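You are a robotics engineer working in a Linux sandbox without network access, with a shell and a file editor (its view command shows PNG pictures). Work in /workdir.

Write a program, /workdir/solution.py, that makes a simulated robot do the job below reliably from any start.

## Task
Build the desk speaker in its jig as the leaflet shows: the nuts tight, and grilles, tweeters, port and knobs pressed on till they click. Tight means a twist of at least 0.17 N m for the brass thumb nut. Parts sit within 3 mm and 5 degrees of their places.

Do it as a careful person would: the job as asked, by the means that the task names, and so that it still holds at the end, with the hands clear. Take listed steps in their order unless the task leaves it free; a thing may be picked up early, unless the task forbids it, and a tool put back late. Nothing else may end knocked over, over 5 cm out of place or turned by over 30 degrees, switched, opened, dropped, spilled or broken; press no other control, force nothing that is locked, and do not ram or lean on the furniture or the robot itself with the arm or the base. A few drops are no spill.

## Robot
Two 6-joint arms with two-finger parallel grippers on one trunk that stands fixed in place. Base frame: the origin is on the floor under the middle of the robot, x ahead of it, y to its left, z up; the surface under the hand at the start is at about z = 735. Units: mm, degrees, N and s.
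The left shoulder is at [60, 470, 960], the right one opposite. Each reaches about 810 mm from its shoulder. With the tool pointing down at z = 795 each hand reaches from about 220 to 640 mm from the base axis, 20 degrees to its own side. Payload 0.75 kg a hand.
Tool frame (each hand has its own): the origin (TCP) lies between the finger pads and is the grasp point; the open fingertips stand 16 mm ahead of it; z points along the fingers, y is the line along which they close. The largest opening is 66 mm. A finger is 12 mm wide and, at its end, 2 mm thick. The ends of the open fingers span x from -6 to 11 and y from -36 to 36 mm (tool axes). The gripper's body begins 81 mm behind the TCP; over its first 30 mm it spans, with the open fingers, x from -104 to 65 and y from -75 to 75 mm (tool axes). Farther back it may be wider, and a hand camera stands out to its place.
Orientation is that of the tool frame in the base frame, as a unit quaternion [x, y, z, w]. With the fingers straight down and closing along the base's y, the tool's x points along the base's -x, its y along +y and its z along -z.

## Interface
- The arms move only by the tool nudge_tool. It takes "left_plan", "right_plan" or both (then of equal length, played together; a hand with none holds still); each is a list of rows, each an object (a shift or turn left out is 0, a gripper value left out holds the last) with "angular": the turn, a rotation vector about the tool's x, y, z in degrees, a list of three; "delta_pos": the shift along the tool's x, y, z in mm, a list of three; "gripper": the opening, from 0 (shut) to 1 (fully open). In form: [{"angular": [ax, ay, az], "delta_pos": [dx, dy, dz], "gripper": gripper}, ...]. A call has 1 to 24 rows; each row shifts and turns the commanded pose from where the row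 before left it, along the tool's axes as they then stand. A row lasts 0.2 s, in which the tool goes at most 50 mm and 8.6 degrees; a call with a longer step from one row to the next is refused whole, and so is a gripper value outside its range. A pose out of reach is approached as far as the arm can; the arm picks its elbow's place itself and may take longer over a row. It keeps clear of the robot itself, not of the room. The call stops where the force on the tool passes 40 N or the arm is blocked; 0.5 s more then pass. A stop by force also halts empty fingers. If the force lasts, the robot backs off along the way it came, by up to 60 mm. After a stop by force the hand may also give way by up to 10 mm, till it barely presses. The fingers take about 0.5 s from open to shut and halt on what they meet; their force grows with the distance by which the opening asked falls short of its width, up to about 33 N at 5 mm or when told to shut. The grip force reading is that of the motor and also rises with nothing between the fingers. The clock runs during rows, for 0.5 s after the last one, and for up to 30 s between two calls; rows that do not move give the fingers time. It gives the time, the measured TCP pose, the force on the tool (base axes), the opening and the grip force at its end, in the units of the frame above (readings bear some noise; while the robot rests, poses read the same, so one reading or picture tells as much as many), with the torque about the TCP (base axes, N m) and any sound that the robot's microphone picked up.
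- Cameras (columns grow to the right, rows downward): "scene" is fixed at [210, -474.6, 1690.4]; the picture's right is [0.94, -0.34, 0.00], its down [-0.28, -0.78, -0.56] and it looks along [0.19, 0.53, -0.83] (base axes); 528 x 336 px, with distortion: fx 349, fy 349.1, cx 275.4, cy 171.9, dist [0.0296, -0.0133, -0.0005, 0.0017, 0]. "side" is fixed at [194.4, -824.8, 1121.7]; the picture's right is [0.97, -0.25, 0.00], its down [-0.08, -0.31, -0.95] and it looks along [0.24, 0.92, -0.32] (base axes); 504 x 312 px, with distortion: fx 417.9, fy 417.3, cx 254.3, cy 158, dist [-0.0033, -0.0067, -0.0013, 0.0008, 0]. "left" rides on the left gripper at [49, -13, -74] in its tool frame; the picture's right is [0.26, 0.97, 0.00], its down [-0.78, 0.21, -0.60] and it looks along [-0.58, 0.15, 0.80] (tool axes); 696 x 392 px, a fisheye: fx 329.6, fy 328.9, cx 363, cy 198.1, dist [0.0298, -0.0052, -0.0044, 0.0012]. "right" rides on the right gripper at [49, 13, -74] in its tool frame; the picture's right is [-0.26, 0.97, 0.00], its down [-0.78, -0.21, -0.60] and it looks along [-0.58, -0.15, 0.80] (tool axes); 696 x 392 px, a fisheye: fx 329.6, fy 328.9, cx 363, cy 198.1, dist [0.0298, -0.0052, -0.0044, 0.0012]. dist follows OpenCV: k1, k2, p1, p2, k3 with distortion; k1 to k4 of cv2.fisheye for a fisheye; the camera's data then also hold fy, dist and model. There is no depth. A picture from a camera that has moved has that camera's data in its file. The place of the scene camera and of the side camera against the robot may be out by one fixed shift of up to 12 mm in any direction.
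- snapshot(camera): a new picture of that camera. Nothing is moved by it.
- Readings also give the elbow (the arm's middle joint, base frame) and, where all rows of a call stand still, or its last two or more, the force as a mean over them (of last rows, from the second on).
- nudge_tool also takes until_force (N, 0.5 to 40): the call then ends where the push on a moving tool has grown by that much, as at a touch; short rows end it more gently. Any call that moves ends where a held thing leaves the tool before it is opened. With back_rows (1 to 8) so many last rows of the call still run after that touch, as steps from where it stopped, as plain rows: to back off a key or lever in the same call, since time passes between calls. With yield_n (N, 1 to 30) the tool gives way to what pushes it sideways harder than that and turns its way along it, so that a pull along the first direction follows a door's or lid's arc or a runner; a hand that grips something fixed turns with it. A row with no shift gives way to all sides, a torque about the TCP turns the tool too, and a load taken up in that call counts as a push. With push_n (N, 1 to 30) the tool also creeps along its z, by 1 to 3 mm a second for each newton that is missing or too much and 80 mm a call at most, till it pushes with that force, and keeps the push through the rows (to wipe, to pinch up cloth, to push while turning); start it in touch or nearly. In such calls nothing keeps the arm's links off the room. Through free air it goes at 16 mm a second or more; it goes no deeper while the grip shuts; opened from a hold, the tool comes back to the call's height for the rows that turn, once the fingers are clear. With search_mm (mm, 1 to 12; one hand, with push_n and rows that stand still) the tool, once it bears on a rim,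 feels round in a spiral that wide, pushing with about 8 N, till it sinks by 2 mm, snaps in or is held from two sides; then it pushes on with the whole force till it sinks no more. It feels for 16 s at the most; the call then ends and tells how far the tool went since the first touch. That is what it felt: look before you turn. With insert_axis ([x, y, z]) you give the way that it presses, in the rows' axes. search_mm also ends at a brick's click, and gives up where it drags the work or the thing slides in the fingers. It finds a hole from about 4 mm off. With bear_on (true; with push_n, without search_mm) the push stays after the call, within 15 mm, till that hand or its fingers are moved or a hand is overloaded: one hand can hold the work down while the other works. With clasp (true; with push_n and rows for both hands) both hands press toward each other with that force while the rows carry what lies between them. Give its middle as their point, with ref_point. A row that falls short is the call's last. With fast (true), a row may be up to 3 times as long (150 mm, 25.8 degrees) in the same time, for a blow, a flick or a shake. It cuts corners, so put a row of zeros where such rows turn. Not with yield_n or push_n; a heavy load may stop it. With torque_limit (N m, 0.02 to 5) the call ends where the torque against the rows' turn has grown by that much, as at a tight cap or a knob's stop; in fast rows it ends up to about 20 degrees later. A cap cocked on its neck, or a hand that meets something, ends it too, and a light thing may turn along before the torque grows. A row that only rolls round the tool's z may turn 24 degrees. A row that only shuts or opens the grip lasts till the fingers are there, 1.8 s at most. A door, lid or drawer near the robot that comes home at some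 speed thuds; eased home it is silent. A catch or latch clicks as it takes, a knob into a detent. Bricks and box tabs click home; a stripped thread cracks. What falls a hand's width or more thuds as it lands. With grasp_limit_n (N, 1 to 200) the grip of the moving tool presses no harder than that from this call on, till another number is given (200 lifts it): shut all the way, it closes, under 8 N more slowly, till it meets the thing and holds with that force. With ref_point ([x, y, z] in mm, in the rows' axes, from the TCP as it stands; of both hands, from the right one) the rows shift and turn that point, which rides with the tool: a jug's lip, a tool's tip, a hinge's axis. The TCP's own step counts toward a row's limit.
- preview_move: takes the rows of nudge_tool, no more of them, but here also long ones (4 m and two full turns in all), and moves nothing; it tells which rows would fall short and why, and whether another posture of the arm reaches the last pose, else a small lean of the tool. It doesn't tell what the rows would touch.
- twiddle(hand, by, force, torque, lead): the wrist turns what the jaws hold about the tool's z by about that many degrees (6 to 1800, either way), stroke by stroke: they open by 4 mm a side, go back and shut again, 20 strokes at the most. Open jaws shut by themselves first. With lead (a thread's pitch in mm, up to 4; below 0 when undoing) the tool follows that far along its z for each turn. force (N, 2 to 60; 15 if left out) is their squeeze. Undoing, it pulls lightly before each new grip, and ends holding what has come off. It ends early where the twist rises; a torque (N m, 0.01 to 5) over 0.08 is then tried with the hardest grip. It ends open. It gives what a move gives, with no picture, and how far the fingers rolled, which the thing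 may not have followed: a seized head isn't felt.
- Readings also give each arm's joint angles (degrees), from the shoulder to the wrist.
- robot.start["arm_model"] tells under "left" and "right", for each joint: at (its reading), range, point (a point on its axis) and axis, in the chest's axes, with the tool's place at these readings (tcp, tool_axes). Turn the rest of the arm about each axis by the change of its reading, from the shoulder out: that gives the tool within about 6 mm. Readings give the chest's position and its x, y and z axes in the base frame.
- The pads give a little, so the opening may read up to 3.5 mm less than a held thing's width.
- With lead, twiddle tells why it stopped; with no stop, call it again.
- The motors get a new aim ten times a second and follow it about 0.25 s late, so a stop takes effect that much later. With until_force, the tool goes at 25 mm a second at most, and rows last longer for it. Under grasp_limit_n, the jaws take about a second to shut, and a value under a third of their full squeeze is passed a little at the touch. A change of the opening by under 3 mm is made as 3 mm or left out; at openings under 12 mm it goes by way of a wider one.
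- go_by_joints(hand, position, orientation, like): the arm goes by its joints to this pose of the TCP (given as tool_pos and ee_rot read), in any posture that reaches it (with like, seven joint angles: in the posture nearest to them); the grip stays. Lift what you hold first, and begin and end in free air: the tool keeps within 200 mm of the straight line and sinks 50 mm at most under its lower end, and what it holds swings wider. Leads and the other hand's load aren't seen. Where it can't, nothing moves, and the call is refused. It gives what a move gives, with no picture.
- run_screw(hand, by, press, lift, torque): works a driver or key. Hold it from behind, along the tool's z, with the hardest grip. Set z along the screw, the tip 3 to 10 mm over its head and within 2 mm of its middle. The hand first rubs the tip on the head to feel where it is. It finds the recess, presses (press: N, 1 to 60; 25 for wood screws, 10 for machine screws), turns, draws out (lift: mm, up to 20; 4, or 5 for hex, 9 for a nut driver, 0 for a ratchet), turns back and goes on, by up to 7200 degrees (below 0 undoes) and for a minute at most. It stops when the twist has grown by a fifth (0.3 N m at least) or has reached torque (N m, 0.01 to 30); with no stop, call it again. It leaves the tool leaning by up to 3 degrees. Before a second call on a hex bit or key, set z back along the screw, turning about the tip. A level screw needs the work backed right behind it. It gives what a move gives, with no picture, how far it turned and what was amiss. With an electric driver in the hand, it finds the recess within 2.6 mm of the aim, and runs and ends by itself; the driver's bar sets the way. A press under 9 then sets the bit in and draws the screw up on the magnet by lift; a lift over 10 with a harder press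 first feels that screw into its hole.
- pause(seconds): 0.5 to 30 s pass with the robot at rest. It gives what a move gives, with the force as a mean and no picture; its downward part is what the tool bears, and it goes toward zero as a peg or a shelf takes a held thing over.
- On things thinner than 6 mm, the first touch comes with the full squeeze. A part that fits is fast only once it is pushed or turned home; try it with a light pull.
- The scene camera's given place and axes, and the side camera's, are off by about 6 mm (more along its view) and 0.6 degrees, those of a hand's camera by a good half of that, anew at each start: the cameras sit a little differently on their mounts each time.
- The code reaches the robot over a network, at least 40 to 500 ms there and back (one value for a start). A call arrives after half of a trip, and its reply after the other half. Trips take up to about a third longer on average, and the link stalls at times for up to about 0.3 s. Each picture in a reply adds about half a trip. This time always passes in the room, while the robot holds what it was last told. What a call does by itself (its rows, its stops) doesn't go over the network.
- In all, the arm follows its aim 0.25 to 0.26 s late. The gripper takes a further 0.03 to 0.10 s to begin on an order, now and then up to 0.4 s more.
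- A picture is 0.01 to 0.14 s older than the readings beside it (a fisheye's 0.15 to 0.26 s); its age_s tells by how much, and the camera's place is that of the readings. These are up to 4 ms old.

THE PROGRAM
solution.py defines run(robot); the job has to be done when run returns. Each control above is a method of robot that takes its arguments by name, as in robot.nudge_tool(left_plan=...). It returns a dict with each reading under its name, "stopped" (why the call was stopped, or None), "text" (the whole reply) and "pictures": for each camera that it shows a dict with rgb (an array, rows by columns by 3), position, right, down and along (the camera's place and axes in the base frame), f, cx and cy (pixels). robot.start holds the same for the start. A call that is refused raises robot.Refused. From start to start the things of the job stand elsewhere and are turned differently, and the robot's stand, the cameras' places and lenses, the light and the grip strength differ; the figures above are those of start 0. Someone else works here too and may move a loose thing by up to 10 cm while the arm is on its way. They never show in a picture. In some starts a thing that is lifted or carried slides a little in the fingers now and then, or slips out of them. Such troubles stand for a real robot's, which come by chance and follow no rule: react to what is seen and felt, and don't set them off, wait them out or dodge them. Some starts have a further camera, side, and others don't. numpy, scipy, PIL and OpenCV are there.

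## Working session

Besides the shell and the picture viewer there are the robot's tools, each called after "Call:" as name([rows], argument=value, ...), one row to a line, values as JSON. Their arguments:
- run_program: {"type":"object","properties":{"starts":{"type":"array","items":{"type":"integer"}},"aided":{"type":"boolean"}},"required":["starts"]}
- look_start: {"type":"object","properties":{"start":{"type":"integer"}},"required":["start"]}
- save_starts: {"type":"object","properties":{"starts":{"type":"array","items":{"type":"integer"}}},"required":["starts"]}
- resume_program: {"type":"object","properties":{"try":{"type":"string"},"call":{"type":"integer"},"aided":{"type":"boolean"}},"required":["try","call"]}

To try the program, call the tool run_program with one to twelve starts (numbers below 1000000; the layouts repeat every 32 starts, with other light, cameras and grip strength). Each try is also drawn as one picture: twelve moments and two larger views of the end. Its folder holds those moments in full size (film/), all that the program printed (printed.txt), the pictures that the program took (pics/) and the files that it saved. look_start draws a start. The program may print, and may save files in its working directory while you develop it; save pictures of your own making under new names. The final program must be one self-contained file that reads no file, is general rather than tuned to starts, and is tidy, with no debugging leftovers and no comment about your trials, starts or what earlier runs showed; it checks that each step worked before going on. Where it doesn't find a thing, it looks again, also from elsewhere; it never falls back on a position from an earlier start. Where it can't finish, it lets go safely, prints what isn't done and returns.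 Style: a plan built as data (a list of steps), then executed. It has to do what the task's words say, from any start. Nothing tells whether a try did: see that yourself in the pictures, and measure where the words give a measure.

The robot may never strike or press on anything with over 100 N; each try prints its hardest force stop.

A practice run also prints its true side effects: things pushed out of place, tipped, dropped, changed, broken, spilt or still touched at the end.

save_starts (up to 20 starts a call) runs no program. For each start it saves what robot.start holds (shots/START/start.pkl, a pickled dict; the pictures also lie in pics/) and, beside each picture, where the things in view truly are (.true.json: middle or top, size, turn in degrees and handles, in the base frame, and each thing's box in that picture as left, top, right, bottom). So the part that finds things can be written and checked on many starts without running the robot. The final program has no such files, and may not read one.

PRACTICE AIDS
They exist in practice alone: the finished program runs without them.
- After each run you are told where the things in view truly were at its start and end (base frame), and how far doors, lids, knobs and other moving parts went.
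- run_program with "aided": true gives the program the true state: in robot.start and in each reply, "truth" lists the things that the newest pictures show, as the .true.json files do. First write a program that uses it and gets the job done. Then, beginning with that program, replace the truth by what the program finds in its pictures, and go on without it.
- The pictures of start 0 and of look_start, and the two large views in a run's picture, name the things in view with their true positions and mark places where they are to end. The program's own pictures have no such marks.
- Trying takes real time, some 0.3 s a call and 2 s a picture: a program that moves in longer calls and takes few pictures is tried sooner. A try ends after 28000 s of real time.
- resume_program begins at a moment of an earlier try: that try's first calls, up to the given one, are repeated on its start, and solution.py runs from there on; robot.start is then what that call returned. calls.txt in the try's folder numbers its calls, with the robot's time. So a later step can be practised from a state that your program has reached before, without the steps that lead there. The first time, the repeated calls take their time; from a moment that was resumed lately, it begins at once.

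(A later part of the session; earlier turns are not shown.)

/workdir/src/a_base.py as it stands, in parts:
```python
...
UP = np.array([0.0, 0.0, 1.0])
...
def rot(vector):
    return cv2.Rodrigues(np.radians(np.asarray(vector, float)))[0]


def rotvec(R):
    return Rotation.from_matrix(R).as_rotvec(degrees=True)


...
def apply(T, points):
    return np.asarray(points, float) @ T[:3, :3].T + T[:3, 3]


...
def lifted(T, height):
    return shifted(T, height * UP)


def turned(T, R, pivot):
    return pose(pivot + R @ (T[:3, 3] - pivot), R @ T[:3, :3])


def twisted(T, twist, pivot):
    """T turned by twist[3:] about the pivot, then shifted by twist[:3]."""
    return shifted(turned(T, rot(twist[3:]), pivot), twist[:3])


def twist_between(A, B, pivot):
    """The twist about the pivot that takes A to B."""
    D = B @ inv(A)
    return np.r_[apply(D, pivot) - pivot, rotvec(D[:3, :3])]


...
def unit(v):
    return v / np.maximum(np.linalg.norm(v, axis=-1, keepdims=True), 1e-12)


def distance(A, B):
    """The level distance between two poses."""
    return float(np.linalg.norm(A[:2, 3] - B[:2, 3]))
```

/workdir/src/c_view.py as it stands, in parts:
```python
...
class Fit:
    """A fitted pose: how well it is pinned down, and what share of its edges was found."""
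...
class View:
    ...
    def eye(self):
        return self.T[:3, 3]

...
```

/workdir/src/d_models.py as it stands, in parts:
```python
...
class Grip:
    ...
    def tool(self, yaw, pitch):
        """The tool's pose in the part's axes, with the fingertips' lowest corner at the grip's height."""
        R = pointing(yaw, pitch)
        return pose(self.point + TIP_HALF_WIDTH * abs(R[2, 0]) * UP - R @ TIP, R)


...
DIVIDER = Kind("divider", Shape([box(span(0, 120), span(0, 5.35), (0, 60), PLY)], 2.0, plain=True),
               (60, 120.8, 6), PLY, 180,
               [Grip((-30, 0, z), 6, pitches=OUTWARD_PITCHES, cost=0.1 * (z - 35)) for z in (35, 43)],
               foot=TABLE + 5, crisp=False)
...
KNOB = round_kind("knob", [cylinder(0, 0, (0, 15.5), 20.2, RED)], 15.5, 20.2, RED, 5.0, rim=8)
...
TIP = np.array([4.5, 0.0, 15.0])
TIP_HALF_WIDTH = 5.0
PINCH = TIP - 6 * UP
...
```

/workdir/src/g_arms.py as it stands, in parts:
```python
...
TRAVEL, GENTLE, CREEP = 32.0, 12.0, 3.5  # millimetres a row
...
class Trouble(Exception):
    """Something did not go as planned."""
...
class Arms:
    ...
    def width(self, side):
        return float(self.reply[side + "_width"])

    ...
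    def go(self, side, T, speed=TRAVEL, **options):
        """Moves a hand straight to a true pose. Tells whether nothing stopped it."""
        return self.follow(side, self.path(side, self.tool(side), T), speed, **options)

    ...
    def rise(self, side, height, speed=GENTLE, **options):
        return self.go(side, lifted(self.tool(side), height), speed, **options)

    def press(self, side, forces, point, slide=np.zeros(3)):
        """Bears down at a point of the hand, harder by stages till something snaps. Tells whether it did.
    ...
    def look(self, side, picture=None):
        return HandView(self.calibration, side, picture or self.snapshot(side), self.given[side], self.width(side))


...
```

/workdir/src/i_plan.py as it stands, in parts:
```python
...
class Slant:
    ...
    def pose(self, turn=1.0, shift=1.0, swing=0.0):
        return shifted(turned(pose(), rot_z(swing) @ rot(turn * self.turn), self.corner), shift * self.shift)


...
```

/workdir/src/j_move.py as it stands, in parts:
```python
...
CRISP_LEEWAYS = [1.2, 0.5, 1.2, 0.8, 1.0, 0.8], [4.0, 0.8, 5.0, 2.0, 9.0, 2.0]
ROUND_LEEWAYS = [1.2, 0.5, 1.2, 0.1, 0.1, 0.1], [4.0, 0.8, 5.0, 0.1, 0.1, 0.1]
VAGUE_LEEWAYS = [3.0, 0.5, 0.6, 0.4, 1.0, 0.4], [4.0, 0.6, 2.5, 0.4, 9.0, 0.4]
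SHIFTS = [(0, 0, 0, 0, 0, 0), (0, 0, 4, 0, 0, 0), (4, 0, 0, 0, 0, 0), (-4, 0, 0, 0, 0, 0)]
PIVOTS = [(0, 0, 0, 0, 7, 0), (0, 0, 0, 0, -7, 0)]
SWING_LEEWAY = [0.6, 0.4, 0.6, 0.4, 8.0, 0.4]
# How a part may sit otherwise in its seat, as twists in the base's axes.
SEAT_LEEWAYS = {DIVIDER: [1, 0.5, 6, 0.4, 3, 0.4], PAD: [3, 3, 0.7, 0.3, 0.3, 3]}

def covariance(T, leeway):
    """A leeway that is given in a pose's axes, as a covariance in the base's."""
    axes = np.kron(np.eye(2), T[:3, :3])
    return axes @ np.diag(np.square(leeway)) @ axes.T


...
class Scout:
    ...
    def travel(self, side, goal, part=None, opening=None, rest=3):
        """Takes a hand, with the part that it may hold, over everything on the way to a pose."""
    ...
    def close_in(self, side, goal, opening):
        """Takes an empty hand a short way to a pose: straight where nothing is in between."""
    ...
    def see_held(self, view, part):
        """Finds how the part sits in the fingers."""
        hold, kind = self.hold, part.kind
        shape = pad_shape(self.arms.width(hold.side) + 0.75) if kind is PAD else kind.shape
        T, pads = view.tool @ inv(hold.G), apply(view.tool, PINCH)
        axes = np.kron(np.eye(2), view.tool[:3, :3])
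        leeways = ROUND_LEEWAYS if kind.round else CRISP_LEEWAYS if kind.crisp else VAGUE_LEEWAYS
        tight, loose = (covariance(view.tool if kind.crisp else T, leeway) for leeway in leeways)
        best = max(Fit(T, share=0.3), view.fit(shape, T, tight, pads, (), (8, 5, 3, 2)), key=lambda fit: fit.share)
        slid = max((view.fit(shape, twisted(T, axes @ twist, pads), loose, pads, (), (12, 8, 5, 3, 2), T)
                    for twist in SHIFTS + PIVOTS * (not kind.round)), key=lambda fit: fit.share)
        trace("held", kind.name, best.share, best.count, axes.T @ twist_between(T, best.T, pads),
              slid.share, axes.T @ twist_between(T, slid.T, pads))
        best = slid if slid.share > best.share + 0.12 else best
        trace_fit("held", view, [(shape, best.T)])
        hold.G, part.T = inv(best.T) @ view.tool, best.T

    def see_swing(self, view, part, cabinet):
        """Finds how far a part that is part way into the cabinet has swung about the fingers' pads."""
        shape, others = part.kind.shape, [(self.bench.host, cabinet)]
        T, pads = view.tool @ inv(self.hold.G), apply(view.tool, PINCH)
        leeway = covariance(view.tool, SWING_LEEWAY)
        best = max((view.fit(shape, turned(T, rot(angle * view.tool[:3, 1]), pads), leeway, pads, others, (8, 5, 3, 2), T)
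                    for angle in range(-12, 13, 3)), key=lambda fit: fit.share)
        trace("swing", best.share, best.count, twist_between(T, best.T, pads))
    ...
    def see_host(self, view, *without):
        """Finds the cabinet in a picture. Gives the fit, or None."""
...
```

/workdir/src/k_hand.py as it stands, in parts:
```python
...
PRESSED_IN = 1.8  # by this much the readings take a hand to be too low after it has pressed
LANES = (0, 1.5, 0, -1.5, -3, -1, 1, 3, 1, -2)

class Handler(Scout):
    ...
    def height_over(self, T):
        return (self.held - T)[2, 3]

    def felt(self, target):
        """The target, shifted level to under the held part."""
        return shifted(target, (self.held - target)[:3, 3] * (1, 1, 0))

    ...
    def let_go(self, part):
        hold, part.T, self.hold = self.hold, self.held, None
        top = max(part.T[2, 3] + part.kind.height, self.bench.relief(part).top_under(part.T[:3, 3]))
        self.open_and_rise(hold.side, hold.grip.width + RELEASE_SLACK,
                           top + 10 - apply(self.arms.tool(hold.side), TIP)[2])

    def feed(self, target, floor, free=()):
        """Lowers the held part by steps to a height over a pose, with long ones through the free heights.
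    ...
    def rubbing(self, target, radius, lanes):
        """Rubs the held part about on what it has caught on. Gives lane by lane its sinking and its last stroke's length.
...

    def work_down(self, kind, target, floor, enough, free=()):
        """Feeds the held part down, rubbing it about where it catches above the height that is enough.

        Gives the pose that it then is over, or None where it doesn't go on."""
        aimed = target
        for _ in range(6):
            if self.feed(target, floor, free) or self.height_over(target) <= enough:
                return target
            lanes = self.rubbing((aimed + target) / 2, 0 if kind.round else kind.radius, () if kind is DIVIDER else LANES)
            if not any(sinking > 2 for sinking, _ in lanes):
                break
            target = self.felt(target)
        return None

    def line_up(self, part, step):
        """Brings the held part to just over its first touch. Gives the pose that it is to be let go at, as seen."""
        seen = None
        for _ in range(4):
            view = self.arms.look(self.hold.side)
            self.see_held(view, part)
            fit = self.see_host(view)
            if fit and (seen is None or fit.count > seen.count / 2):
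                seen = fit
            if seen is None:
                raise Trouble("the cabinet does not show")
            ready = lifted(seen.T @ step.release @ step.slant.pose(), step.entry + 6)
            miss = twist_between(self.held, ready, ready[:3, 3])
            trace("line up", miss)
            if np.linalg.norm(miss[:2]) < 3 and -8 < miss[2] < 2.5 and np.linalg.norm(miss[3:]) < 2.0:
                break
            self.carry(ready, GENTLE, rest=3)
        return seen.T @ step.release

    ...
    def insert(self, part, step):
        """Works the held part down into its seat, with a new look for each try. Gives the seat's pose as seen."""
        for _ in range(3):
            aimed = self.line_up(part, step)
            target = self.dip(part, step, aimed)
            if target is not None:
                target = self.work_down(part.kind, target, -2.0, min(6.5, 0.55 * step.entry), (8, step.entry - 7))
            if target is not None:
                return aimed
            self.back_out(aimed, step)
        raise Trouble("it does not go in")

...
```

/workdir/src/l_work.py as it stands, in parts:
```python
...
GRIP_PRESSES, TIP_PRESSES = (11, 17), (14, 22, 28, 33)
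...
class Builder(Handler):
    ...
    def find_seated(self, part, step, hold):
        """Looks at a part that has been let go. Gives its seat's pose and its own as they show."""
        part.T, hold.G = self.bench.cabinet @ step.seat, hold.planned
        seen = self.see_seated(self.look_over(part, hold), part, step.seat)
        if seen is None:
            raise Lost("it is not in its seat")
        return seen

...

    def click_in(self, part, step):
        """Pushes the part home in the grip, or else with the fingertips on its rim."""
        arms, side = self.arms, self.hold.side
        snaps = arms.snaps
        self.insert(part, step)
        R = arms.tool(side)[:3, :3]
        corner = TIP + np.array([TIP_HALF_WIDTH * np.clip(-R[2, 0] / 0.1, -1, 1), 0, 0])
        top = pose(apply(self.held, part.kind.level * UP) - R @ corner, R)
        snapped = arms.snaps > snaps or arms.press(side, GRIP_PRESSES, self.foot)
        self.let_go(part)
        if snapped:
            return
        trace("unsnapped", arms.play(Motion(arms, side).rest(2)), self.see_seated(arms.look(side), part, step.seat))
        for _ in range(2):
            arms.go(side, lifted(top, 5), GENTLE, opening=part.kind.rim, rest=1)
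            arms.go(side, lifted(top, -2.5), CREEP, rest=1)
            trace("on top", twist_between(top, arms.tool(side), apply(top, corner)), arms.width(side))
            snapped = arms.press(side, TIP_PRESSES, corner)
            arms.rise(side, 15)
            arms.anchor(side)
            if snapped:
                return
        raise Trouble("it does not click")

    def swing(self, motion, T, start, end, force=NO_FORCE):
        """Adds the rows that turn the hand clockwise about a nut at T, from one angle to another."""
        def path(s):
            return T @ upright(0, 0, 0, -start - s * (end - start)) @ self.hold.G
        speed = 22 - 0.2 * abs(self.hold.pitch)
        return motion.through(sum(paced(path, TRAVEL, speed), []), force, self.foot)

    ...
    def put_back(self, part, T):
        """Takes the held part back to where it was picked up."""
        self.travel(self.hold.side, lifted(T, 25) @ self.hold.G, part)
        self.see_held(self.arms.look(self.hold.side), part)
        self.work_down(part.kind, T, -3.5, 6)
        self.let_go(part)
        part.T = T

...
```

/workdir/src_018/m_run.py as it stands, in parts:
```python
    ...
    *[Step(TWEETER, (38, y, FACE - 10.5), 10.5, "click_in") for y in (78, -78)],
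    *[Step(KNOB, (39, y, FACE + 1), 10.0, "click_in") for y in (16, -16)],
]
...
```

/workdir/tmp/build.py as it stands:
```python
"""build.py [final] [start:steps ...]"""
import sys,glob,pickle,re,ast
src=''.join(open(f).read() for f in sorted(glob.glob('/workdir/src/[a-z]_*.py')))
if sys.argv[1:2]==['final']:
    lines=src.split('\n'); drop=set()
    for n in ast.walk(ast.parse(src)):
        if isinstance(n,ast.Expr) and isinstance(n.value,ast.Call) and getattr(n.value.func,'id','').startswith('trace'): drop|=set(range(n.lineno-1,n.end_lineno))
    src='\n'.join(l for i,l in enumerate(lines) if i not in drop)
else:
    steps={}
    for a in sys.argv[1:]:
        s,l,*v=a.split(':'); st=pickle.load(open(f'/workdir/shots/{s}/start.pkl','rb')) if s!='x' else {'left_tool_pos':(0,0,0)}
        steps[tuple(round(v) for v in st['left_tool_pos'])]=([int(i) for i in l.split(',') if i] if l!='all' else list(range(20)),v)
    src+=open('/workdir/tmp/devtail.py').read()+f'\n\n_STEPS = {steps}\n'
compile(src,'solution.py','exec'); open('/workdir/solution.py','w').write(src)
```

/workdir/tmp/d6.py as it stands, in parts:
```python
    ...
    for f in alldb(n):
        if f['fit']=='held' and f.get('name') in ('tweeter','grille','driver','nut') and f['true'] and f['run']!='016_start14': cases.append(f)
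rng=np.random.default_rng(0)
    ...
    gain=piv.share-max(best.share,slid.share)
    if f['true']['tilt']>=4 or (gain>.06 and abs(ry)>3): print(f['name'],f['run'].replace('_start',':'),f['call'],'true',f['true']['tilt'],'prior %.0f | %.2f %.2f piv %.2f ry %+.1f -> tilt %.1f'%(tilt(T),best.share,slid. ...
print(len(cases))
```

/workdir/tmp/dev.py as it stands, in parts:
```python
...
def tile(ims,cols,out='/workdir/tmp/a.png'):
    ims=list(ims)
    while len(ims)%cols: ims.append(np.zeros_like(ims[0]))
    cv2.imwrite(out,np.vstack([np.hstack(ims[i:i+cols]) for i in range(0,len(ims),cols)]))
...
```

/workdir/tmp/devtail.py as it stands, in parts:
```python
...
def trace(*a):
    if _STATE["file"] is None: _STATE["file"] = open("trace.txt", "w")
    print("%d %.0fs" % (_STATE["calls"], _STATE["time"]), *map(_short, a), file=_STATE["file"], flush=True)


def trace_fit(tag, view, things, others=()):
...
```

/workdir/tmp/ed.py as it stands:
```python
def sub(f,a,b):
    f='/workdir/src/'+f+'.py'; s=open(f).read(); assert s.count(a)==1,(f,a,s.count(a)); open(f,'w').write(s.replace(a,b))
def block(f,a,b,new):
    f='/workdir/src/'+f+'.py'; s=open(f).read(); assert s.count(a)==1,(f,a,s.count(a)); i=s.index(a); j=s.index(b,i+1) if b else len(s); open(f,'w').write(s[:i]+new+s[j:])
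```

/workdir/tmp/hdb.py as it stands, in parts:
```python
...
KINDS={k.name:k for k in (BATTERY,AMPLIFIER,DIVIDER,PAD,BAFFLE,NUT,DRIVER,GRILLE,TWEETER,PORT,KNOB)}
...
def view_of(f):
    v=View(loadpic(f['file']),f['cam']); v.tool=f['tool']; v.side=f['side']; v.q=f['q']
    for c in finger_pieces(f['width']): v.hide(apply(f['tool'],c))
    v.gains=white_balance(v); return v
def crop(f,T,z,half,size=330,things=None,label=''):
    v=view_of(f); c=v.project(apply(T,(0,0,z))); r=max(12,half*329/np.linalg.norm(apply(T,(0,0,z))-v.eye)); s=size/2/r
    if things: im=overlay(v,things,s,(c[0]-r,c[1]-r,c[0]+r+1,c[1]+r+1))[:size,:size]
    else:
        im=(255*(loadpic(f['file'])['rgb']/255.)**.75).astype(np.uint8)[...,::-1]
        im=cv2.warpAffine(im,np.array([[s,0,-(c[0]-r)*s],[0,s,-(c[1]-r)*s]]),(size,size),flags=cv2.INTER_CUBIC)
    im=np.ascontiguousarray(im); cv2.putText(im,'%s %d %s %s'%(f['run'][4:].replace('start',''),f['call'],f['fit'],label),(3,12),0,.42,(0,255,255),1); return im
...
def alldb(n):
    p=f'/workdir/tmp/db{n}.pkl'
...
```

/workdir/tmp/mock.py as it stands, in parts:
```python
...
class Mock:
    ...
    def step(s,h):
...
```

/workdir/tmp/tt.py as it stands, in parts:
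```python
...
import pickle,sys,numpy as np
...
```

```bash
cd /workdir/tmp; cat > e3.py <<'E'
exec(open('ed.py').read())
sub('j_move','''SWING_LEEWAY = [0.6, 0.4, 0.6, 0.4, 8.0, 0.4]
''','''SWING_LEEWAY = [0.6, 0.4, 0.6, 0.4, 8.0, 0.4]
ROUND_PIVOTS, PIVOT_LEEWAY = [(0, 0, 0, 0, angle, 0) for angle in (-24, -16, -8, 8, 16, 24)], [2, 0.6, 2.5, 0.1, 9, 0.1]
''')
block('j_move','''        leeways = ROUND_LEEWAYS if''','''        trace_fit("held"''','''        leeways = ROUND_LEEWAYS if kind.round else CRISP_LEEWAYS if kind.crisp else VAGUE_LEEWAYS
        tight, loose = (covariance(view.tool if kind.crisp else T, leeway) for leeway in leeways)

        def best_from(twists, leeway):
            return max((view.fit(shape, twisted(T, axes @ twist, pads), leeway, pads, (), (12, 8, 5, 3, 2), T)
                        for twist in twists), key=lambda fit: fit.share)

        best = max(Fit(T, share=0.3), view.fit(shape, T, tight, pads, (), (8, 5, 3, 2)), key=lambda fit: fit.share)
        slid = best_from(SHIFTS + PIVOTS * (not kind.round), loose)
        trace("held", kind.name, best.share, best.count, axes.T @ twist_between(T, best.T, pads),
              slid.share, axes.T @ twist_between(T, slid.T, pads))
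        best = slid if slid.share > best.share + 0.12 else best
        if kind.round:
            pivoted = best_from(ROUND_PIVOTS, covariance(view.tool, PIVOT_LEEWAY))
            if pivoted.share > max(best.share, slid.share) + 0.06 and angle_between(T, pivoted.T) > 3:
                best = pivoted
                trace("pivoted", best.share, axes.T @ twist_between(T, best.T, pads))
''')
sub('a_base','''def distance(A, B):''','''def angle_between(A, B):
    return float(np.linalg.norm(rotvec(A[:3, :3] @ B[:3, :3].T)))


def distance(A, B):''')
sub('k_hand','''LANES = (0,''','''MOST_PIVOT = 10.0  # of a round part between the fingers
LANES = (0,''')
sub('k_hand','''            self.see_held(view, part)
            fit = self.see_host(view)
''','''            self.see_held(view, part)
            if part.kind.round and angle_between(self.hold.G, self.hold.planned) > MOST_PIVOT:
                raise Trouble("it has tipped between the fingers")
            fit = self.see_host(view)
''')
block('k_hand','''    def work_down(''','''    def line_up(''','''    def work_down(self, kind, target, floor, enough, free=(), entry=0):
        """Feeds the held part down, rubbing it about where it catches above the height that is enough.

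        Gives the pose that it then is over, or None where it doesn't go on.
        A round part that is past its entry is rubbed only a little, as that tips it."""
        aimed = target
        for _ in range(6):
            if self.feed(target, floor, free) or self.height_over(target) <= enough:
                return target
            count = 0 if kind is DIVIDER else 4 if kind.round and self.height_over(target) < entry - 2.5 else len(LANES)
            lanes = self.rubbing((aimed + target) / 2, 0 if kind.round else kind.radius, LANES[:count])
            if not any(sinking > 2 for sinking, _ in lanes):
                return self.felt(target) if self.height_over(target) <= enough else None
            target = self.felt(target)
        return None

''')
sub('k_hand','''min(6.5, 0.55 * step.entry), (8, step.entry - 7))''','''min(7.5, 0.58 * step.entry), (8, step.entry - 7),
                                        step.entry)''')
sub('m_run','FACE + 1), 10.0, "click_in"','FACE + 1), 13.0, "click_in"')
block('l_work','''    def click_in(''','''    def swing(''','''    def push_on_rim(self, part, side, top, corner):
        """Presses with a corner of the fingertips, from a pose of the hand. Tells whether something snapped."""
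        arms, snaps = self.arms, self.arms.snaps
        self.close_in(side, lifted(top, 5), part.kind.rim)
        arms.go(side, lifted(top, -2.5), CREEP, rest=1)
        trace("on top", twist_between(top, arms.tool(side), apply(top, corner)), arms.width(side))
        if arms.snaps == snaps:
            arms.press(side, TIP_PRESSES, corner)
        arms.rise(side, 15)
        return arms.snaps > snaps

    def click_in(self, part, step):
        """Pushes the part home in the grip, or else with the fingertips on its rim, toward where that stands higher."""
        arms, hold, snaps = self.arms, self.hold, self.arms.snaps
        self.insert(part, step)
        R, middle = arms.tool(hold.side)[:3, :3], apply(self.held, part.kind.level * UP)
        corner = TIP + np.array([TIP_HALF_WIDTH * np.clip(-R[2, 0] / 0.1, -1, 1), 0, 0])
        if arms.snaps == snaps:
            arms.press(hold.side, GRIP_PRESSES, self.foot)
        self.let_go(part)
        if arms.snaps > snaps:
            return
        for count in range(3):
            seat, T = self.find_seated(part, step, hold)
            if count == 2 or distance(seat, T) > 6 or (T - seat)[2, 3] > step.entry - 2:
                break
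            along = unit(R[:, 0] * (1, 1, 0))
            high = np.clip(-50 * (T - seat)[:3, 2] @ along, -6, 6) * along
            if self.push_on_rim(part, hold.side, pose(middle + high - R @ corner, R), corner):
                return
        raise Trouble("it does not click")

''')
sub('l_work','''        self.travel(self.hold.side, lifted(T, 25) @ self.hold.G, part)
        self.see_held(self.arms.look(self.hold.side), part)
        self.work_down(part.kind, T, -3.5, 6)
''','''        self.travel(self.hold.side, lifted(T, 25) @ self.hold.planned, part)
        self.see_held(self.arms.look(self.hold.side), part)
        tipped = twist_between(T, self.held, T[:3, 3])[3:] * part.kind.round
        self.work_down(part.kind, turned(T, rot(tipped / 2), T[:3, 3]), -3.5, 7)
''')
E
python e3.py; python build.py; cat > d7.py <<'E'
from hdb import *
import collections
n=collections.Counter()
for r in ('016','017','018'):
  for f in alldb(r):
    if f['fit']=='held' and f.get('name') in ('port','knob') and f['run']!='016_start14':
        view=view_of(f); shape=KINDS[f['name']].shape
        T,pads=f['prior'],apply(view.tool,PINCH); axes=np.kron(np.eye(2),view.tool[:3,:3]); c=lambda l:covariance(view.tool,l)
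        bf=lambda tws,l:max((view.fit(shape,twisted(T,axes@tw,pads),c(l),pads,(),(12,8,5,3,2),T) for tw in tws),key=lambda fit:fit.share)
        best=max(Fit(T,share=0.3),view.fit(shape,T,c(ROUND_LEEWAYS[0]),pads,(),(8,5,3,2)),key=lambda fit:fit.share)
        slid=bf(SHIFTS,ROUND_LEEWAYS[1]); piv=bf(ROUND_PIVOTS,PIVOT_LEEWAY)
        ry=(axes.T@twist_between(T,piv.T,pads))[4]; n[f['name']]+=1
        if piv.share-max(best.share,slid.share)>.06 and abs(ry)>3: print(f['name'],f['run'].replace('_start',':'),f['call'],f['first'],f['leg'][2:],'%.2f %.2f piv %.2f ry %+.1f'%(best.share,slid.share,piv.share,ry))
print(n)
E
python d7.py
```

```text
knob 016:11 861 True ('click_in', 'left', 8) 0.74 0.74 piv 0.84 ry +3.6
knob 016:11 882 True ('click_in', 'right', 40) 0.69 0.69 piv 0.96 ry +4.2
port 016:20 667 True ('click_in', 'right', 32) 0.42 0.43 piv 0.65 ry +5.3
knob 016:20 876 True ('click_in', 'left', 8) 0.79 0.81 piv 0.88 ry +3.7
port 016:22 1569 False ('click_in', 'left', 0) 0.60 0.59 piv 0.66 ry -3.4
knob 016:31 996 True ('click_in', 'left', 0) 0.68 0.70 piv 0.84 ry +5.7
knob 016:31 1041 True ('click_in', 'left', 0) 0.57 0.59 piv 0.78 ry +7.8
knob 018:33 919 True ('click_in', 'left', 8) 0.73 0.73 piv 0.85 ry +4.9
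knob 018:34 1018 True ('click_in', 'left', 16) 0.77 0.75 piv 0.86 ry +4.5
knob 018:34 1041 True ('set_down', 'right', 24) 0.71 0.71 piv 0.93 ry +3.4
knob 018:34 1057 True ('click_in', 'left', 24) 0.80 0.80 piv 0.89 ry +5.3
knob 018:34 1059 False ('click_in', 'left', 24) 0.80 0.80 piv 0.89 ry +4.9
knob 018:41 1015 True ('click_in', 'left', 8) 0.68 0.71 piv 0.85 ry +3.4
knob 018:45 997 True ('click_in', 'left', 8) 0.64 0.64 piv 0.77 ry +4.5
knob 018:45 1040 True ('click_in', 'left', 20) 0.64 0.72 piv 0.87 ry +5.7
knob 018:45 1042 False ('click_in', 'left', 20) 0.68 0.74 piv 0.91 ry +5.6
knob 018:51 1052 True ('click_in', 'left', 24) 0.58 0.64 piv 0.84 ry +5.1
knob 018:51 1054 False ('click_in', 'left', 24) 0.63 0.65 piv 0.93 ry +4.0
knob 018:51 1072 False ('click_in', 'left', 24) 0.67 0.67 piv 0.80 ry +6.8
knob 018:51 1104 False ('click_in', 'left', 24) 0.30 0.34 piv 0.50 ry +18.5
knob 018:51 1123 False ('click_in', 'left', 24) 0.33 0.41 piv 0.51 ry +22.0
Counter({'port': 90, 'knob': 74})
```

```bash
cd /workdir/tmp; cat > d8.py <<'E'
from hdb import *
ims=[]
for f in alldb('018'):
    if f['fit']=='held' and f.get('name')=='knob' and (f['run'][-2:],f['call']) in (('33',919),('34',1057),('45',1040),('51',1052)):
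        view=view_of(f); shape=KNOB.shape
        T,pads=f['prior'],apply(view.tool,PINCH); axes=np.kron(np.eye(2),view.tool[:3,:3]); c=lambda l:covariance(view.tool,l)
        bf=lambda tws,l:max((view.fit(shape,twisted(T,axes@tw,pads),c(l),pads,(),(12,8,5,3,2),T) for tw in tws),key=lambda fit:fit.share)
        best=view.fit(shape,T,c(ROUND_LEEWAYS[0]),pads,(),(8,5,3,2)); piv=bf(ROUND_PIVOTS,PIVOT_LEEWAY)
        ims+=[crop(f,best.T,8,17,400,[(shape,best.T)],'level'),crop(f,best.T,8,17,400,[(shape,piv.T)],'piv')]
tile(ims,4)
E
python d8.py
```

```text
(no output)
```

View /workdir/tmp/a.png

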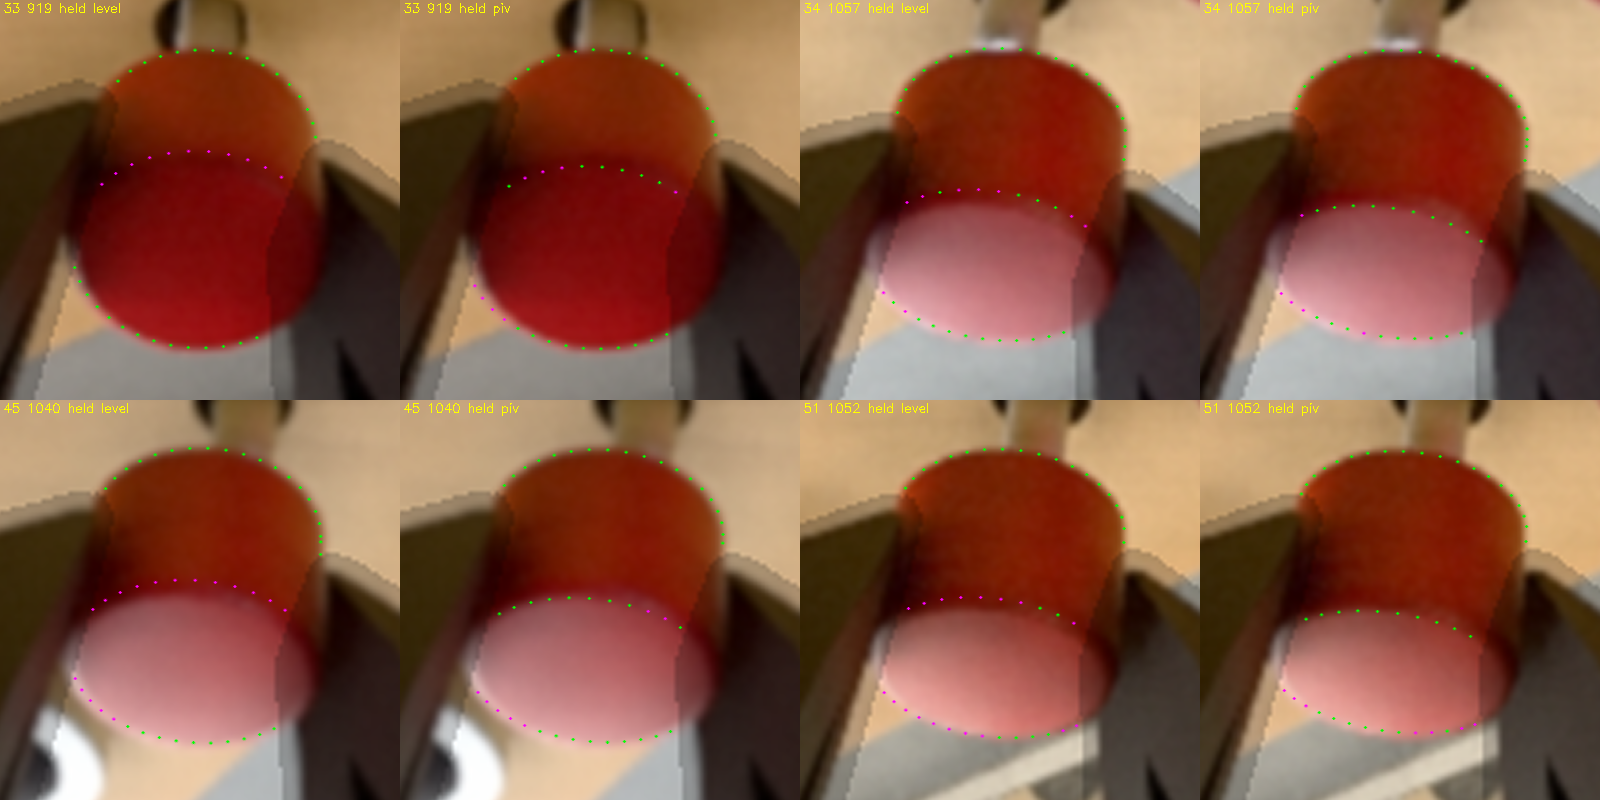

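```bash
cd /workdir/tmp; cat > e4.py <<'E'
exec(open('ed.py').read())
sub('j_move','''            if pivoted.share > max(best.share, slid.share) + 0.06 and angle_between(T, pivoted.T) > 3:
''','''            at_rim = np.radians(angle_between(T, pivoted.T)) * kind.size[0] / 2
            if pivoted.share > max(best.share, slid.share) + 0.06 and at_rim > 1.5:
''')
E
python e4.py; python t40.py 018 | cut -c1-330; python t46.py 018 | cut -c1-200
```

```text
== 32
   [350.5   2.7   0.2   0.5   0.6   0.2  -2.    0.   -1. ]
   [600.5   3.    0.1   0.8   1.    0.2  -2.5  -0.   -1.5]
   [850.    3.    0.2   0.1   0.6   0.5  -2.7   0.1  -1.7]
   [1099.     3.     0.3    0.3    0.3    0.3   -2.8    0.3   -1.8]
   [1348.     3.     0.2    0.6    0.9    0.    -2.6    0.6   -2.4]
== 33
   [276.6   2.3  -0.    0.3   0.6   0.7  -1.1   1.   -0.3]
   [428.    4.1  -0.1   0.6   0.6   0.6  -0.6   2.    0.3]
   [579.    5.    0.   -1.   -1.   -0.7   1.1   2.    1.5]
   [730.    5.    0.   -1.   -1.   -1.8   1.5   2.    1.5]
   [880.5   5.    0.   -1.   -1.   -2.    1.5   2.    1.5]
== 34
   [316.5   2.6  -0.   -0.2   0.7   1.6  -0.7   0.6  -0.9]
   [484.5   3.    0.   -1.    0.8   1.3  -0.5  -0.4  -0.6]
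   [652.5   4.    0.   -0.8  -0.9  -0.4  -1.1  -0.8  -1.1]
   [820.5   5.   -0.   -0.6  -0.2  -0.9  -1.6  -0.6  -1.4]
   [988.    5.    0.   -0.9  -0.   -1.1  -2.4  -0.1  -1.4]
== 35
   [336.6   3.    0.1   0.6   0.1  -0.3   0.2   0.8   0.5]
   [531.    4.2   0.1  -0.3  -0.1  -0.8  -0.4   0.6   1.5]
   [724.    5.    1.2   1.3  -2.4  -4.1   1.9   0.6   3.9]
   [917.    5.    1.2   1.3  -2.4  -4.1   1.9   0.6   3.9]
   [1110.     5.     1.2    1.3   -2.4   -4.1    1.9    0.6    3.9]
== 36
   [674.5   2.4   0.    0.6   0.6  -0.3  -1.4  -0.7   0.4]
   [804.5   4.1  -0.1  -0.4  -0.2   5.6  -1.8  -0.3   1.1]
   [934.    5.   -0.   -0.8  -1.    7.8  -1.5  -0.2   2.3]
   [1063.     5.    -0.    -0.9   -1.     7.9   -1.6    0.4    3.8]
   [1192.     5.     0.    -1.    -1.     5.6   -3.8    1.     5.5]
== 37
   [386.4   2.5   0.1   0.3   0.2   2.   -0.7  -0.3   0.8]
   [554.5   3.6  -0.1   0.3   0.2   4.4  -1.   -0.4   1. ]
   [722.    4.9  -0.2  -0.5  -1.    4.9  -0.5  -0.9   1.5]
   [889.    5.    0.   -0.4  -0.5   5.1  -1.3  -0.5   1.2]
   [1056.     5.     0.2   -0.2   -0.1    4.6   -2.4   -0.4    1.5]
== 39
   [399.5   2.6   0.   -0.7   0.4   0.1   0.5   1.   -0.7]
   [579.    3.1   0.   -0.8   0.9  -0.   -0.2  -0.2  -0.3]
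   [758.    4.5  -0.1  -0.5  -0.6   0.7   1.1  -0.5   1.2]
   [937.    5.   -0.1  -0.3  -0.6   0.8   0.8  -0.3   1.1]
   [1116.     5.     0.     0.    -0.9    0.2    0.4   -0.8    1.7]
== 41
   [343.8   2.4  -0.    0.    0.    1.9  -0.2  -0.5  -0.2]
   [502.5   3.   -0.   -1.    0.8   1.9  -0.4  -2.7   0.2]
   [660.5   4.   -0.   -0.   -0.7   3.5  -0.1  -4.6   1.3]
   [818.    5.   -0.2  -0.2  -0.9   4.6  -0.6  -5.1   1.4]
   [975.    5.    0.   -0.   -1.    4.   -0.5  -4.9   1.5]
== 45
   [327.9   2.5   0.1   0.    0.8  -1.6   0.7   0.6   0.3]
   [491.    4.4  -0.   -0.3  -0.5  -1.9   0.4   0.7   0.1]
   [653.5   5.   -0.1  -0.9   0.2  -2.2   0.4   0.8  -0.2]
   [815.5   5.   -0.   -1.    0.7  -3.    0.7   1.   -0.3]
   [977.5   5.    0.   -1.    0.   -3.    0.5   1.   -0.5]
== 48
   [329.7   2.4  -0.2  -0.7   0.1   1.   -0.3  -1.4  -0.7]
   [460.5   3.6  -0.1  -0.7   1.    0.7  -1.4  -1.8  -1.5]
   [590.5   5.6  -0.2  -0.3   0.   -1.1  -0.3  -2.   -0.6]
   [720.5   6.   -0.   -0.4  -0.3  -1.4  -0.8  -1.2   0.2]
   [850.5   6.    0.1  -0.7  -0.7  -2.   -2.3   0.1   2.2]
== 51
   [360.5   2.7  -0.1  -0.2   0.7  -2.   -0.9  -0.4  -0.5]
   [544.5   4.3   0.   -1.    0.1  -2.1  -0.9  -1.   -0.5]
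   [728.5   5.6  -0.   -0.9  -0.5  -2.   -1.   -0.5  -1. ]
   [912.5   6.   -0.1  -0.8  -0.5  -2.2  -1.4  -0.8  -1. ]
   [1096.5    6.     0.    -1.    -0.8   -3.    -1.3   -1.    -0.7]
== 55
   [284.5   2.8   0.    0.5   0.5  -0.6  -1.    0.   -0.5]
   [468.5   4.8  -0.   -0.4  -0.6   1.   -0.5   0.8   1.1]
   [652.5   5.    0.   -1.   -1.    1.   -0.5   1.1   1.5]
   [836.5   5.    0.   -0.5   0.    0.8  -1.1   1.2   1.3]
   [1020.     5.    -0.2    0.4    0.4    0.6   -2.     0.9    1.8]
32 [0.  0.5 0.  1.5] [ 0.  -1.5 -1.6 -0.5] [ 0.  -1.5 -1.  -0.5] [ 0.  -1.5 -1.  -0.5] [ 0.  -1.5 -1.  -0.5] [ 0.  -1.5 -1.  -0.5] [ 0.  -1.5 -0.3 -0.5] [ 0.  -1.5 -1.  -0.5] [-0.4 -1.5 -0.7 -0.5] [ 0
33 [ 0.  -0.5  0.  -0.5] [ 0.  -0.5  1.   0.5] [ 0.  -0.5  1.   0.5] [ 1.  -0.5  2.   0.5] [ 1.  -0.5  2.   0.5] [-1.   0.8  2.3  1.8] [-1.   1.5  1.   2.5] [-1.   1.5  1.   2.5] [-1.   1.5  1.   2.5]
34 [1.  0.5 0.  0.5] [ 1.   0.1  1.  -0.5] [1.  0.5 0.  0.5] [ 1.   0.5  0.  -0.5] [1.  0.5 0.  0.5] [1.  0.5 0.  0.5] [ 1.   0.5 -1.   0.5] [ 1.   0.5 -1.   0.5] [ 1.   0.5 -1.   0.5] [ 1.   0.5 -1. 
35 [-1.   1.5 -1.   1.5] [-0.7  1.1  0.6  1.1] [0.  0.5 1.  0.5] [0.  0.5 1.  0.5] [0.  0.5 1.  0.5] [0.  0.5 1.  0.6] [-1.   0.5  0.   1.5] [-1.   0.5  0.   1.5] [-1.   0.5  0.   1.5] [-1.   0.5  0. 
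36 
37 [ 1.  -0.5 -1.   0.5] [ 2.7 -0.5 -1.   0.5] [ 2.  -0.5 -1.   1.5] [ 2.  -0.5 -1.   1.5] [ 2.  -0.5 -1.   1.5] [ 2.  -0.5 -1.   1.5] [ 2.  -0.5 -1.   1.5] [ 2.  -0.5 -1.   1.5] [ 2.  -0.5 -1.   1.5]
39 [ 1.   1.5  1.  -0.5] [ 0.   0.5  0.9 -1.5] [ 1.  -0.5  2.  -1.5] [ 1.  -0.5  1.  -1.5] [ 1.  -0.5  2.  -1.5] [ 1.  -1.4  2.  -1.5] [ 1.  -1.5  2.  -1.5] [ 1.  -1.5  2.  -2.4] [ 1.  -0.6  2.  -1.6]
41 [ 1.   0.5 -1.   0.5] [ 1.7  0.2 -0.7  0.2] [ 2.   0.5 -1.1  0.5] [ 1.   0.5 -2.   0.5] [ 1.   0.5 -2.   0.5] [ 1.   0.5 -2.   0.5] [ 2.   0.5 -1.   0.5] [ 1.   0.5 -2.   0.5] [ 2.  -0.5 -2.  -0.5]
45 [-2.   1.5 -1.   0.5] [-2.6  1.5  0.3  1.4] [-2.   0.5  1.   0.5] [-3.   0.5  0.   0.5] [-1.6  0.5  0.7  0.5] [-2.   0.5  1.  -0.5] [-2.   0.5  1.  -0.5] [-2.   0.5  1.  -0.4] [-2.   0.5  1.   0.5]
48 [ 0.   1.5 -1.   1.5] [ 1.  -0.5 -2.  -1.1] [ 0.  -1.5 -2.  -1.5] [ 0.  -1.5 -2.  -1.5] [ 0.7 -1.4 -1.9 -1.5] [ 0.  -1.5 -2.  -1.5] [-0.9 -1.5 -2.  -1.5] [-1.  -0.5 -2.  -0.5] [-2.   0.1 -2.  -0.5]
51 [-3.  -0.5 -1.   0.5] [-3.  -0.6 -1.6 -0.1] [-3.  -0.5 -1.  -0.5] [-3.  -0.5 -1.  -0.5] [-3.  -0.9 -0.6 -0.5] [-3.  -1.5 -2.  -0.5] [-3.  -1.5 -2.  -0.5] [-3.  -0.5 -2.  -0.5] [-3.  -0.8 -1.4 -0.2]
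55 [ 0.  -0.5  0.   0.5] [ 0.  -0.5  0.  -0.2] [-1.  -0.5  0.   0.5] [-0.6 -0.5  0.   0.1] [ 0.  -0.5  0.  -0.5] [ 1.  -0.5  0.6  0.5] [ 1.  -0.5  1.   1.5] [ 1.9 -0.5  0.9  1.5] [ 1.1 -0.5  1.   1.5]
```

```bash
cd /workdir/tmp; cat t40.py; cat t46.py; ls ../runs/018_start41 | grep -v jpg; python tt.py 018_start41 150 1060 pad foam | cut -c1-140 | head -70
```

```text
import pickle,numpy as np,sys,glob,os
np.set_printoptions(suppress=True,precision=1,linewidth=200)
run=sys.argv[1]; LAY=pickle.load(open('lay.pkl','rb'))
for s in sorted(int(d.split('start')[1]) for d in glob.glob(f'/workdir/runs/{run}_start*') if os.path.isdir(d)):
    L=pickle.load(open(f'/workdir/runs/{run}_start{s}/log.pkl','rb')); n=0; C=LAY[s%32][1][:2,3]; rows=[]
    for e in L:
        if 'name' not in e: continue
        n+=1; T=e.get('reply',{}).get('truth',[])
        inside=lambda t:abs(t['centre'][1]-C[1])<135 and abs(t['centre'][0]-C[0])<65
        P=sorted([t['centre'] for t in T if 'pad' in t['name'] and t['centre'][2]<762 and inside(t)],key=lambda c:c[1])
        ref=[(np.array([0,np.sign(t['centre'][1]-C[1])*42]),t['centre'][:2]) for t in T if 'divider' in t['name'] and inside(t) and t['centre'][2]<777]
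        ref+=[(np.sign(np.array(t['centre'][:2])-C)*(50,120),t['centre'][:2]) for t in T if 'nut' in t['name'] and inside(t) and t['centre'][2]<822]
        yaws=[(t['yaw']+45)%90-45 for t in T if ('divider' in t['name'] or 'baffle' in t['name']) and inside(t) and t['centre'][2]<812]
        if len(P)==2 and len(ref)>=2:
            a=np.array([r[0] for r in ref],float); b=np.array([r[1] for r in ref],float); a0,b0=a.mean(0),b.mean(0); A,B=a-a0,b-b0
            th=np.sum(A[:,0]*B[:,1]-A[:,1]*B[:,0])/(np.sum(A*A)+3000); R=np.array([[1,-th],[th,1]])
            rows.append([n,len(ref),np.degrees(th),*(b0-R@a0-C)]+[v for p,k in zip(P,(-1,1)) for v in R.T@(np.array(p[:2])-b0)+a0-(0,84.5*k)])
    if rows:
        rows=np.array(rows); print('==',s)
        for ch in np.array_split(rows,5): print('  ',ch.mean(0))
import pickle,numpy as np,sys,glob,os
np.set_printoptions(suppress=True,precision=1,linewidth=200)
run=sys.argv[1]; LAY=pickle.load(open('lay.pkl','rb'))
for s in sorted(int(d.split('start')[1]) for d in glob.glob(f'/workdir/runs/{run}_start*') if os.path.isdir(d)):
    L=[e for e in pickle.load(open(f'/workdir/runs/{run}_start{s}/log.pkl','rb')) if 'name' in e]; C=LAY[s%32][1][:2,3]
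    marks=[int(l.split()[0]) for l in open(f'/workdir/runs/{run}_start{s}/trace.txt') if ' LEG nut' in l or 'first stroke' in l]+[len(L)]
    out=[]
    def rel(n):
        T=L[n].get('reply',{}).get('truth',[]); inside=lambda t:abs(t['centre'][1]-C[1])<135 and abs(t['centre'][0]-C[0])<65
        P=sorted([t['centre'][:2] for t in T if 'pad' in t['name'] and t['centre'][2]<762 and inside(t)],key=lambda c:c[1]); B=[t['centre'][:2] for t in T if 'baffle' in t['name'] and inside(t) and t['centre'][2]<812]
        if P and B: return np.concatenate([np.array(p)-B[0]-(0,84.5*np.sign(p[1]-B[0][1])) for p in P])
    for m in marks:
        r=[x for x in map(rel,range(m-1,min(m+6,len(L)))) if x is not None] if m<len(L) else [x for x in map(rel,range(m-20,m)) if x is not None]
        r=[x for x in r if len(x)==len(r[0])]
        if r: out.append(str(np.mean(r,0)))
    print(s,' '.join(out[:11]))
calls.txt
film
film.png
log.pkl
pics
printed.txt
solution.py
trace.txt
150 l p[294 -1 788] F[2 -4 -5] w50.4 (pad 290 -2 749 -179 0)
157 r p[293 -18 770] F[0 0 4] w39.9 (pad 292 -2 749 -179 0)
158 r p[293 -18 795] F[1 1 -4] w36.8 (pad 292 -3 774 -179 0)
159 r p[293 -19 882] F[0 0 -4] w36.8 (pad 293 -3 860 -179 0)
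160 r p[468 -11 879] F[-10 -12 -2] w36.8 (pad 483 -7 858 90 4)
161 r p[470 -9 847] F[2 2 3] w36.8 (pad 484 -6 827 90 4)
162 snapshot (pad 484 -6 826 90 3)
163 r p[466 -9 845] F[13 15 -1] w36.8 (pad 480 -5 824 90 4)
165 r p[466 -10 841] F[-7 -8 1] w36.8 (pad 480 -6 820 90 4)
166 r p[466 -10 834] F[3 3 3] w36.8 (pad 480 -6 813 90 4)
167 r p[465 -11 824] F[-11 -12 0] w36.8 (pad 479 -7 803 90 4)
168 r p[465 -10 806] F[5 4 1] w36.8 (pad 479 -7 785 89 4)
169 r p[465 -10 798] F[-1 -1 2] w36.8 (pad 480 -6 777 89 4)
170 r p[466 -9 793] F[-8 -8 2] w36.8 (pad 481 -5 772 90 4)
171 r p[467 -9 791] F[7 6 1] w36.8 (pad 481 -5 771 90 4)
172 r p[467 -9 790] F[11 12 -4] w36.8 (pad 481 -5 769 90 4)
174 r p[466 -9 792] F[13 14 -3] w36.8 (pad 480 -6 771 89 5)
176 r p[465 -10 791] F[13 15 -3] w36.8 (pad 479 -6 770 89 5)
177 r p[464 -10 847] F[0 1 -4] w49.8 (pad 479 -5 758 90 0)
184 r p[465 -8 784] F[2 3 3] w41.8 (pad 479 -5 758 89 0)
185 r p[466 -6 792] F[10 12 -3] w37.4 (pad 481 -2 764 89 5)
186 r p[467 -10 788] F[5 5 1] w36.8 (pad 482 -6 761 90 4)
187 r p[466 -10 847] F[1 0 -4] w49.8 (pad 482 -4 758 90 0)
194 r p[471 -6 783] F[8 9 1] w41.6 (pad 483 -3 758 89 0)
195 r p[471 -5 788] F[5 5 -4] w37.0 (pad 483 -2 764 89 0)
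196 r p[468 -10 791] F[12 15 -4] w37.0 (pad 480 -7 766 90 1)
197 r p[466 -12 788] F[-2 -2 -1] w37.0 (pad 478 -9 764 90 1)
198 r p[468 -10 788] F[0 0 2] w37.0 (pad 479 -7 764 90 1)
199 r p[467 -10 849] F[2 3 -4] w50.0 (pad 479 -7 758 89 0)
206 r p[466 -7 785] F[1 2 4] w39.5 (pad 481 -3 758 89 0)
207 r p[466 -7 791] F[5 4 -4] w36.8 (pad 482 -4 764 89 0)
208 r p[465 -10 791] F[7 10 -3] w36.8 (pad 480 -7 764 90 1)
209 r p[464 -10 847] F[0 1 -5] w49.8 (pad 480 -7 758 89 0)
215 r p[466 -8 786] F[-1 -1 5] w50.4 (pad 480 -6 758 89 0)
216 r p[465 -8 784] F[3 4 3] w40.9 (pad 480 -5 758 89 0)
217 r p[467 -7 792] F[11 13 -3] w37.0 (pad 482 -3 765 89 4)
218 r p[467 -9 790] F[1 2 2] w37.0 (pad 482 -5 763 90 4)
219 r p[467 -9 791] F[4 4 -3] w37.0 (pad 481 -5 764 90 4)
220 r p[466 -10 785] F[4 3 -2] w37.0 (pad 481 -6 759 90 2)
221 r p[467 -9 788] F[-10 -12 1] w37.0 (pad 482 -5 762 90 2)
222 r p[466 -9 848] F[1 1 -5] w50.0 (pad 482 -5 758 90 0)
233 l p[566 447 767] F[2 0 4] w40.3 (pad 578 448 749 -83 0)
234 l p[566 446 792] F[1 0 -4] w36.3 (pad 578 447 774 -83 1)
235 l p[565 446 882] F[1 0 -4] w36.3 (pad 577 448 864 -83 0)
236 l p[471 170 882] F[-8 6 0] w36.3 (pad 482 165 865 -90 4)
237 l p[471 169 848] F[1 -1 4] w36.3 (pad 482 164 831 -90 4)
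239 l p[469 170 844] F[-8 5 0] w36.3 (pad 480 165 826 -90 4)
241 l p[469 170 840] F[1 0 3] w36.3 (pad 480 165 822 -90 4)
242 l p[469 170 835] F[1 -1 3] w36.3 (pad 480 165 817 -89 4)
243 l p[468 170 831] F[-7 4 1] w36.3 (pad 479 165 813 -89 4)
244 l p[468 171 826] F[-2 2 2] w36.3 (pad 479 166 808 -89 4)
245 l p[469 170 812] F[2 -1 3] w36.3 (pad 480 165 794 -89 4)
246 l p[469 171 797] F[-1 1 2] w36.3 (pad 480 166 779 -89 4)
247 l p[469 171 792] F[1 0 2] w36.3 (pad 480 166 774 -89 4)
248 l p[469 171 787] F[0 0 3] w36.3 (pad 480 165 769 -89 4)
249 l p[470 170 787] F[9 -5 -5] w36.3 (pad 481 164 769 -89 4)
250 l p[468 170 789] F[8 -6 -4] w36.3 (pad 479 164 771 -90 4)
251 l p[469 171 788] F[-8 5 1] w36.3 (pad 480 166 770 -89 4)
253 l p[470 170 788] F[-7 5 2] w36.3 (pad 481 165 770 -89 4)
255 l p[469 170 788] F[6 -4 -5] w36.3 (pad 480 165 771 -90 4)
256 l p[470 171 790] F[7 -5 -3] w36.3 (pad 481 165 772 -90 4)
257 l p[469 170 789] F[0 -1 0] w36.3 (pad 480 165 771 -90 4)
258 l p[467 170 848] F[0 0 -5] w50.4 (pad 479 165 758 -89 0)
262 l p[469 169 784] F[0 0 3] w48.3 (pad 479 164 758 -89 0)
263 l p[469 169 783] F[-1 1 3] w39.5 (pad 480 161 758 -89 0)
264 l p[469 169 788] F[1 -2 -4] w36.1 (pad 480 159 763 -90 2)
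265 l p[470 170 788] F[-4 3 2] w36.1 (pad 481 161 763 -90 2)
266 l p[470 170 847] F[0 0 -5] w50.2 (pad 481 161 758 -90 0)
271 l p[472 168 784] F[3 -2 5] w39.7 (pad 481 162 758 -90 0)
272 l p[472 168 787] F[0 0 -6] w36.8 (pad 480 162 762 -90 0)
```

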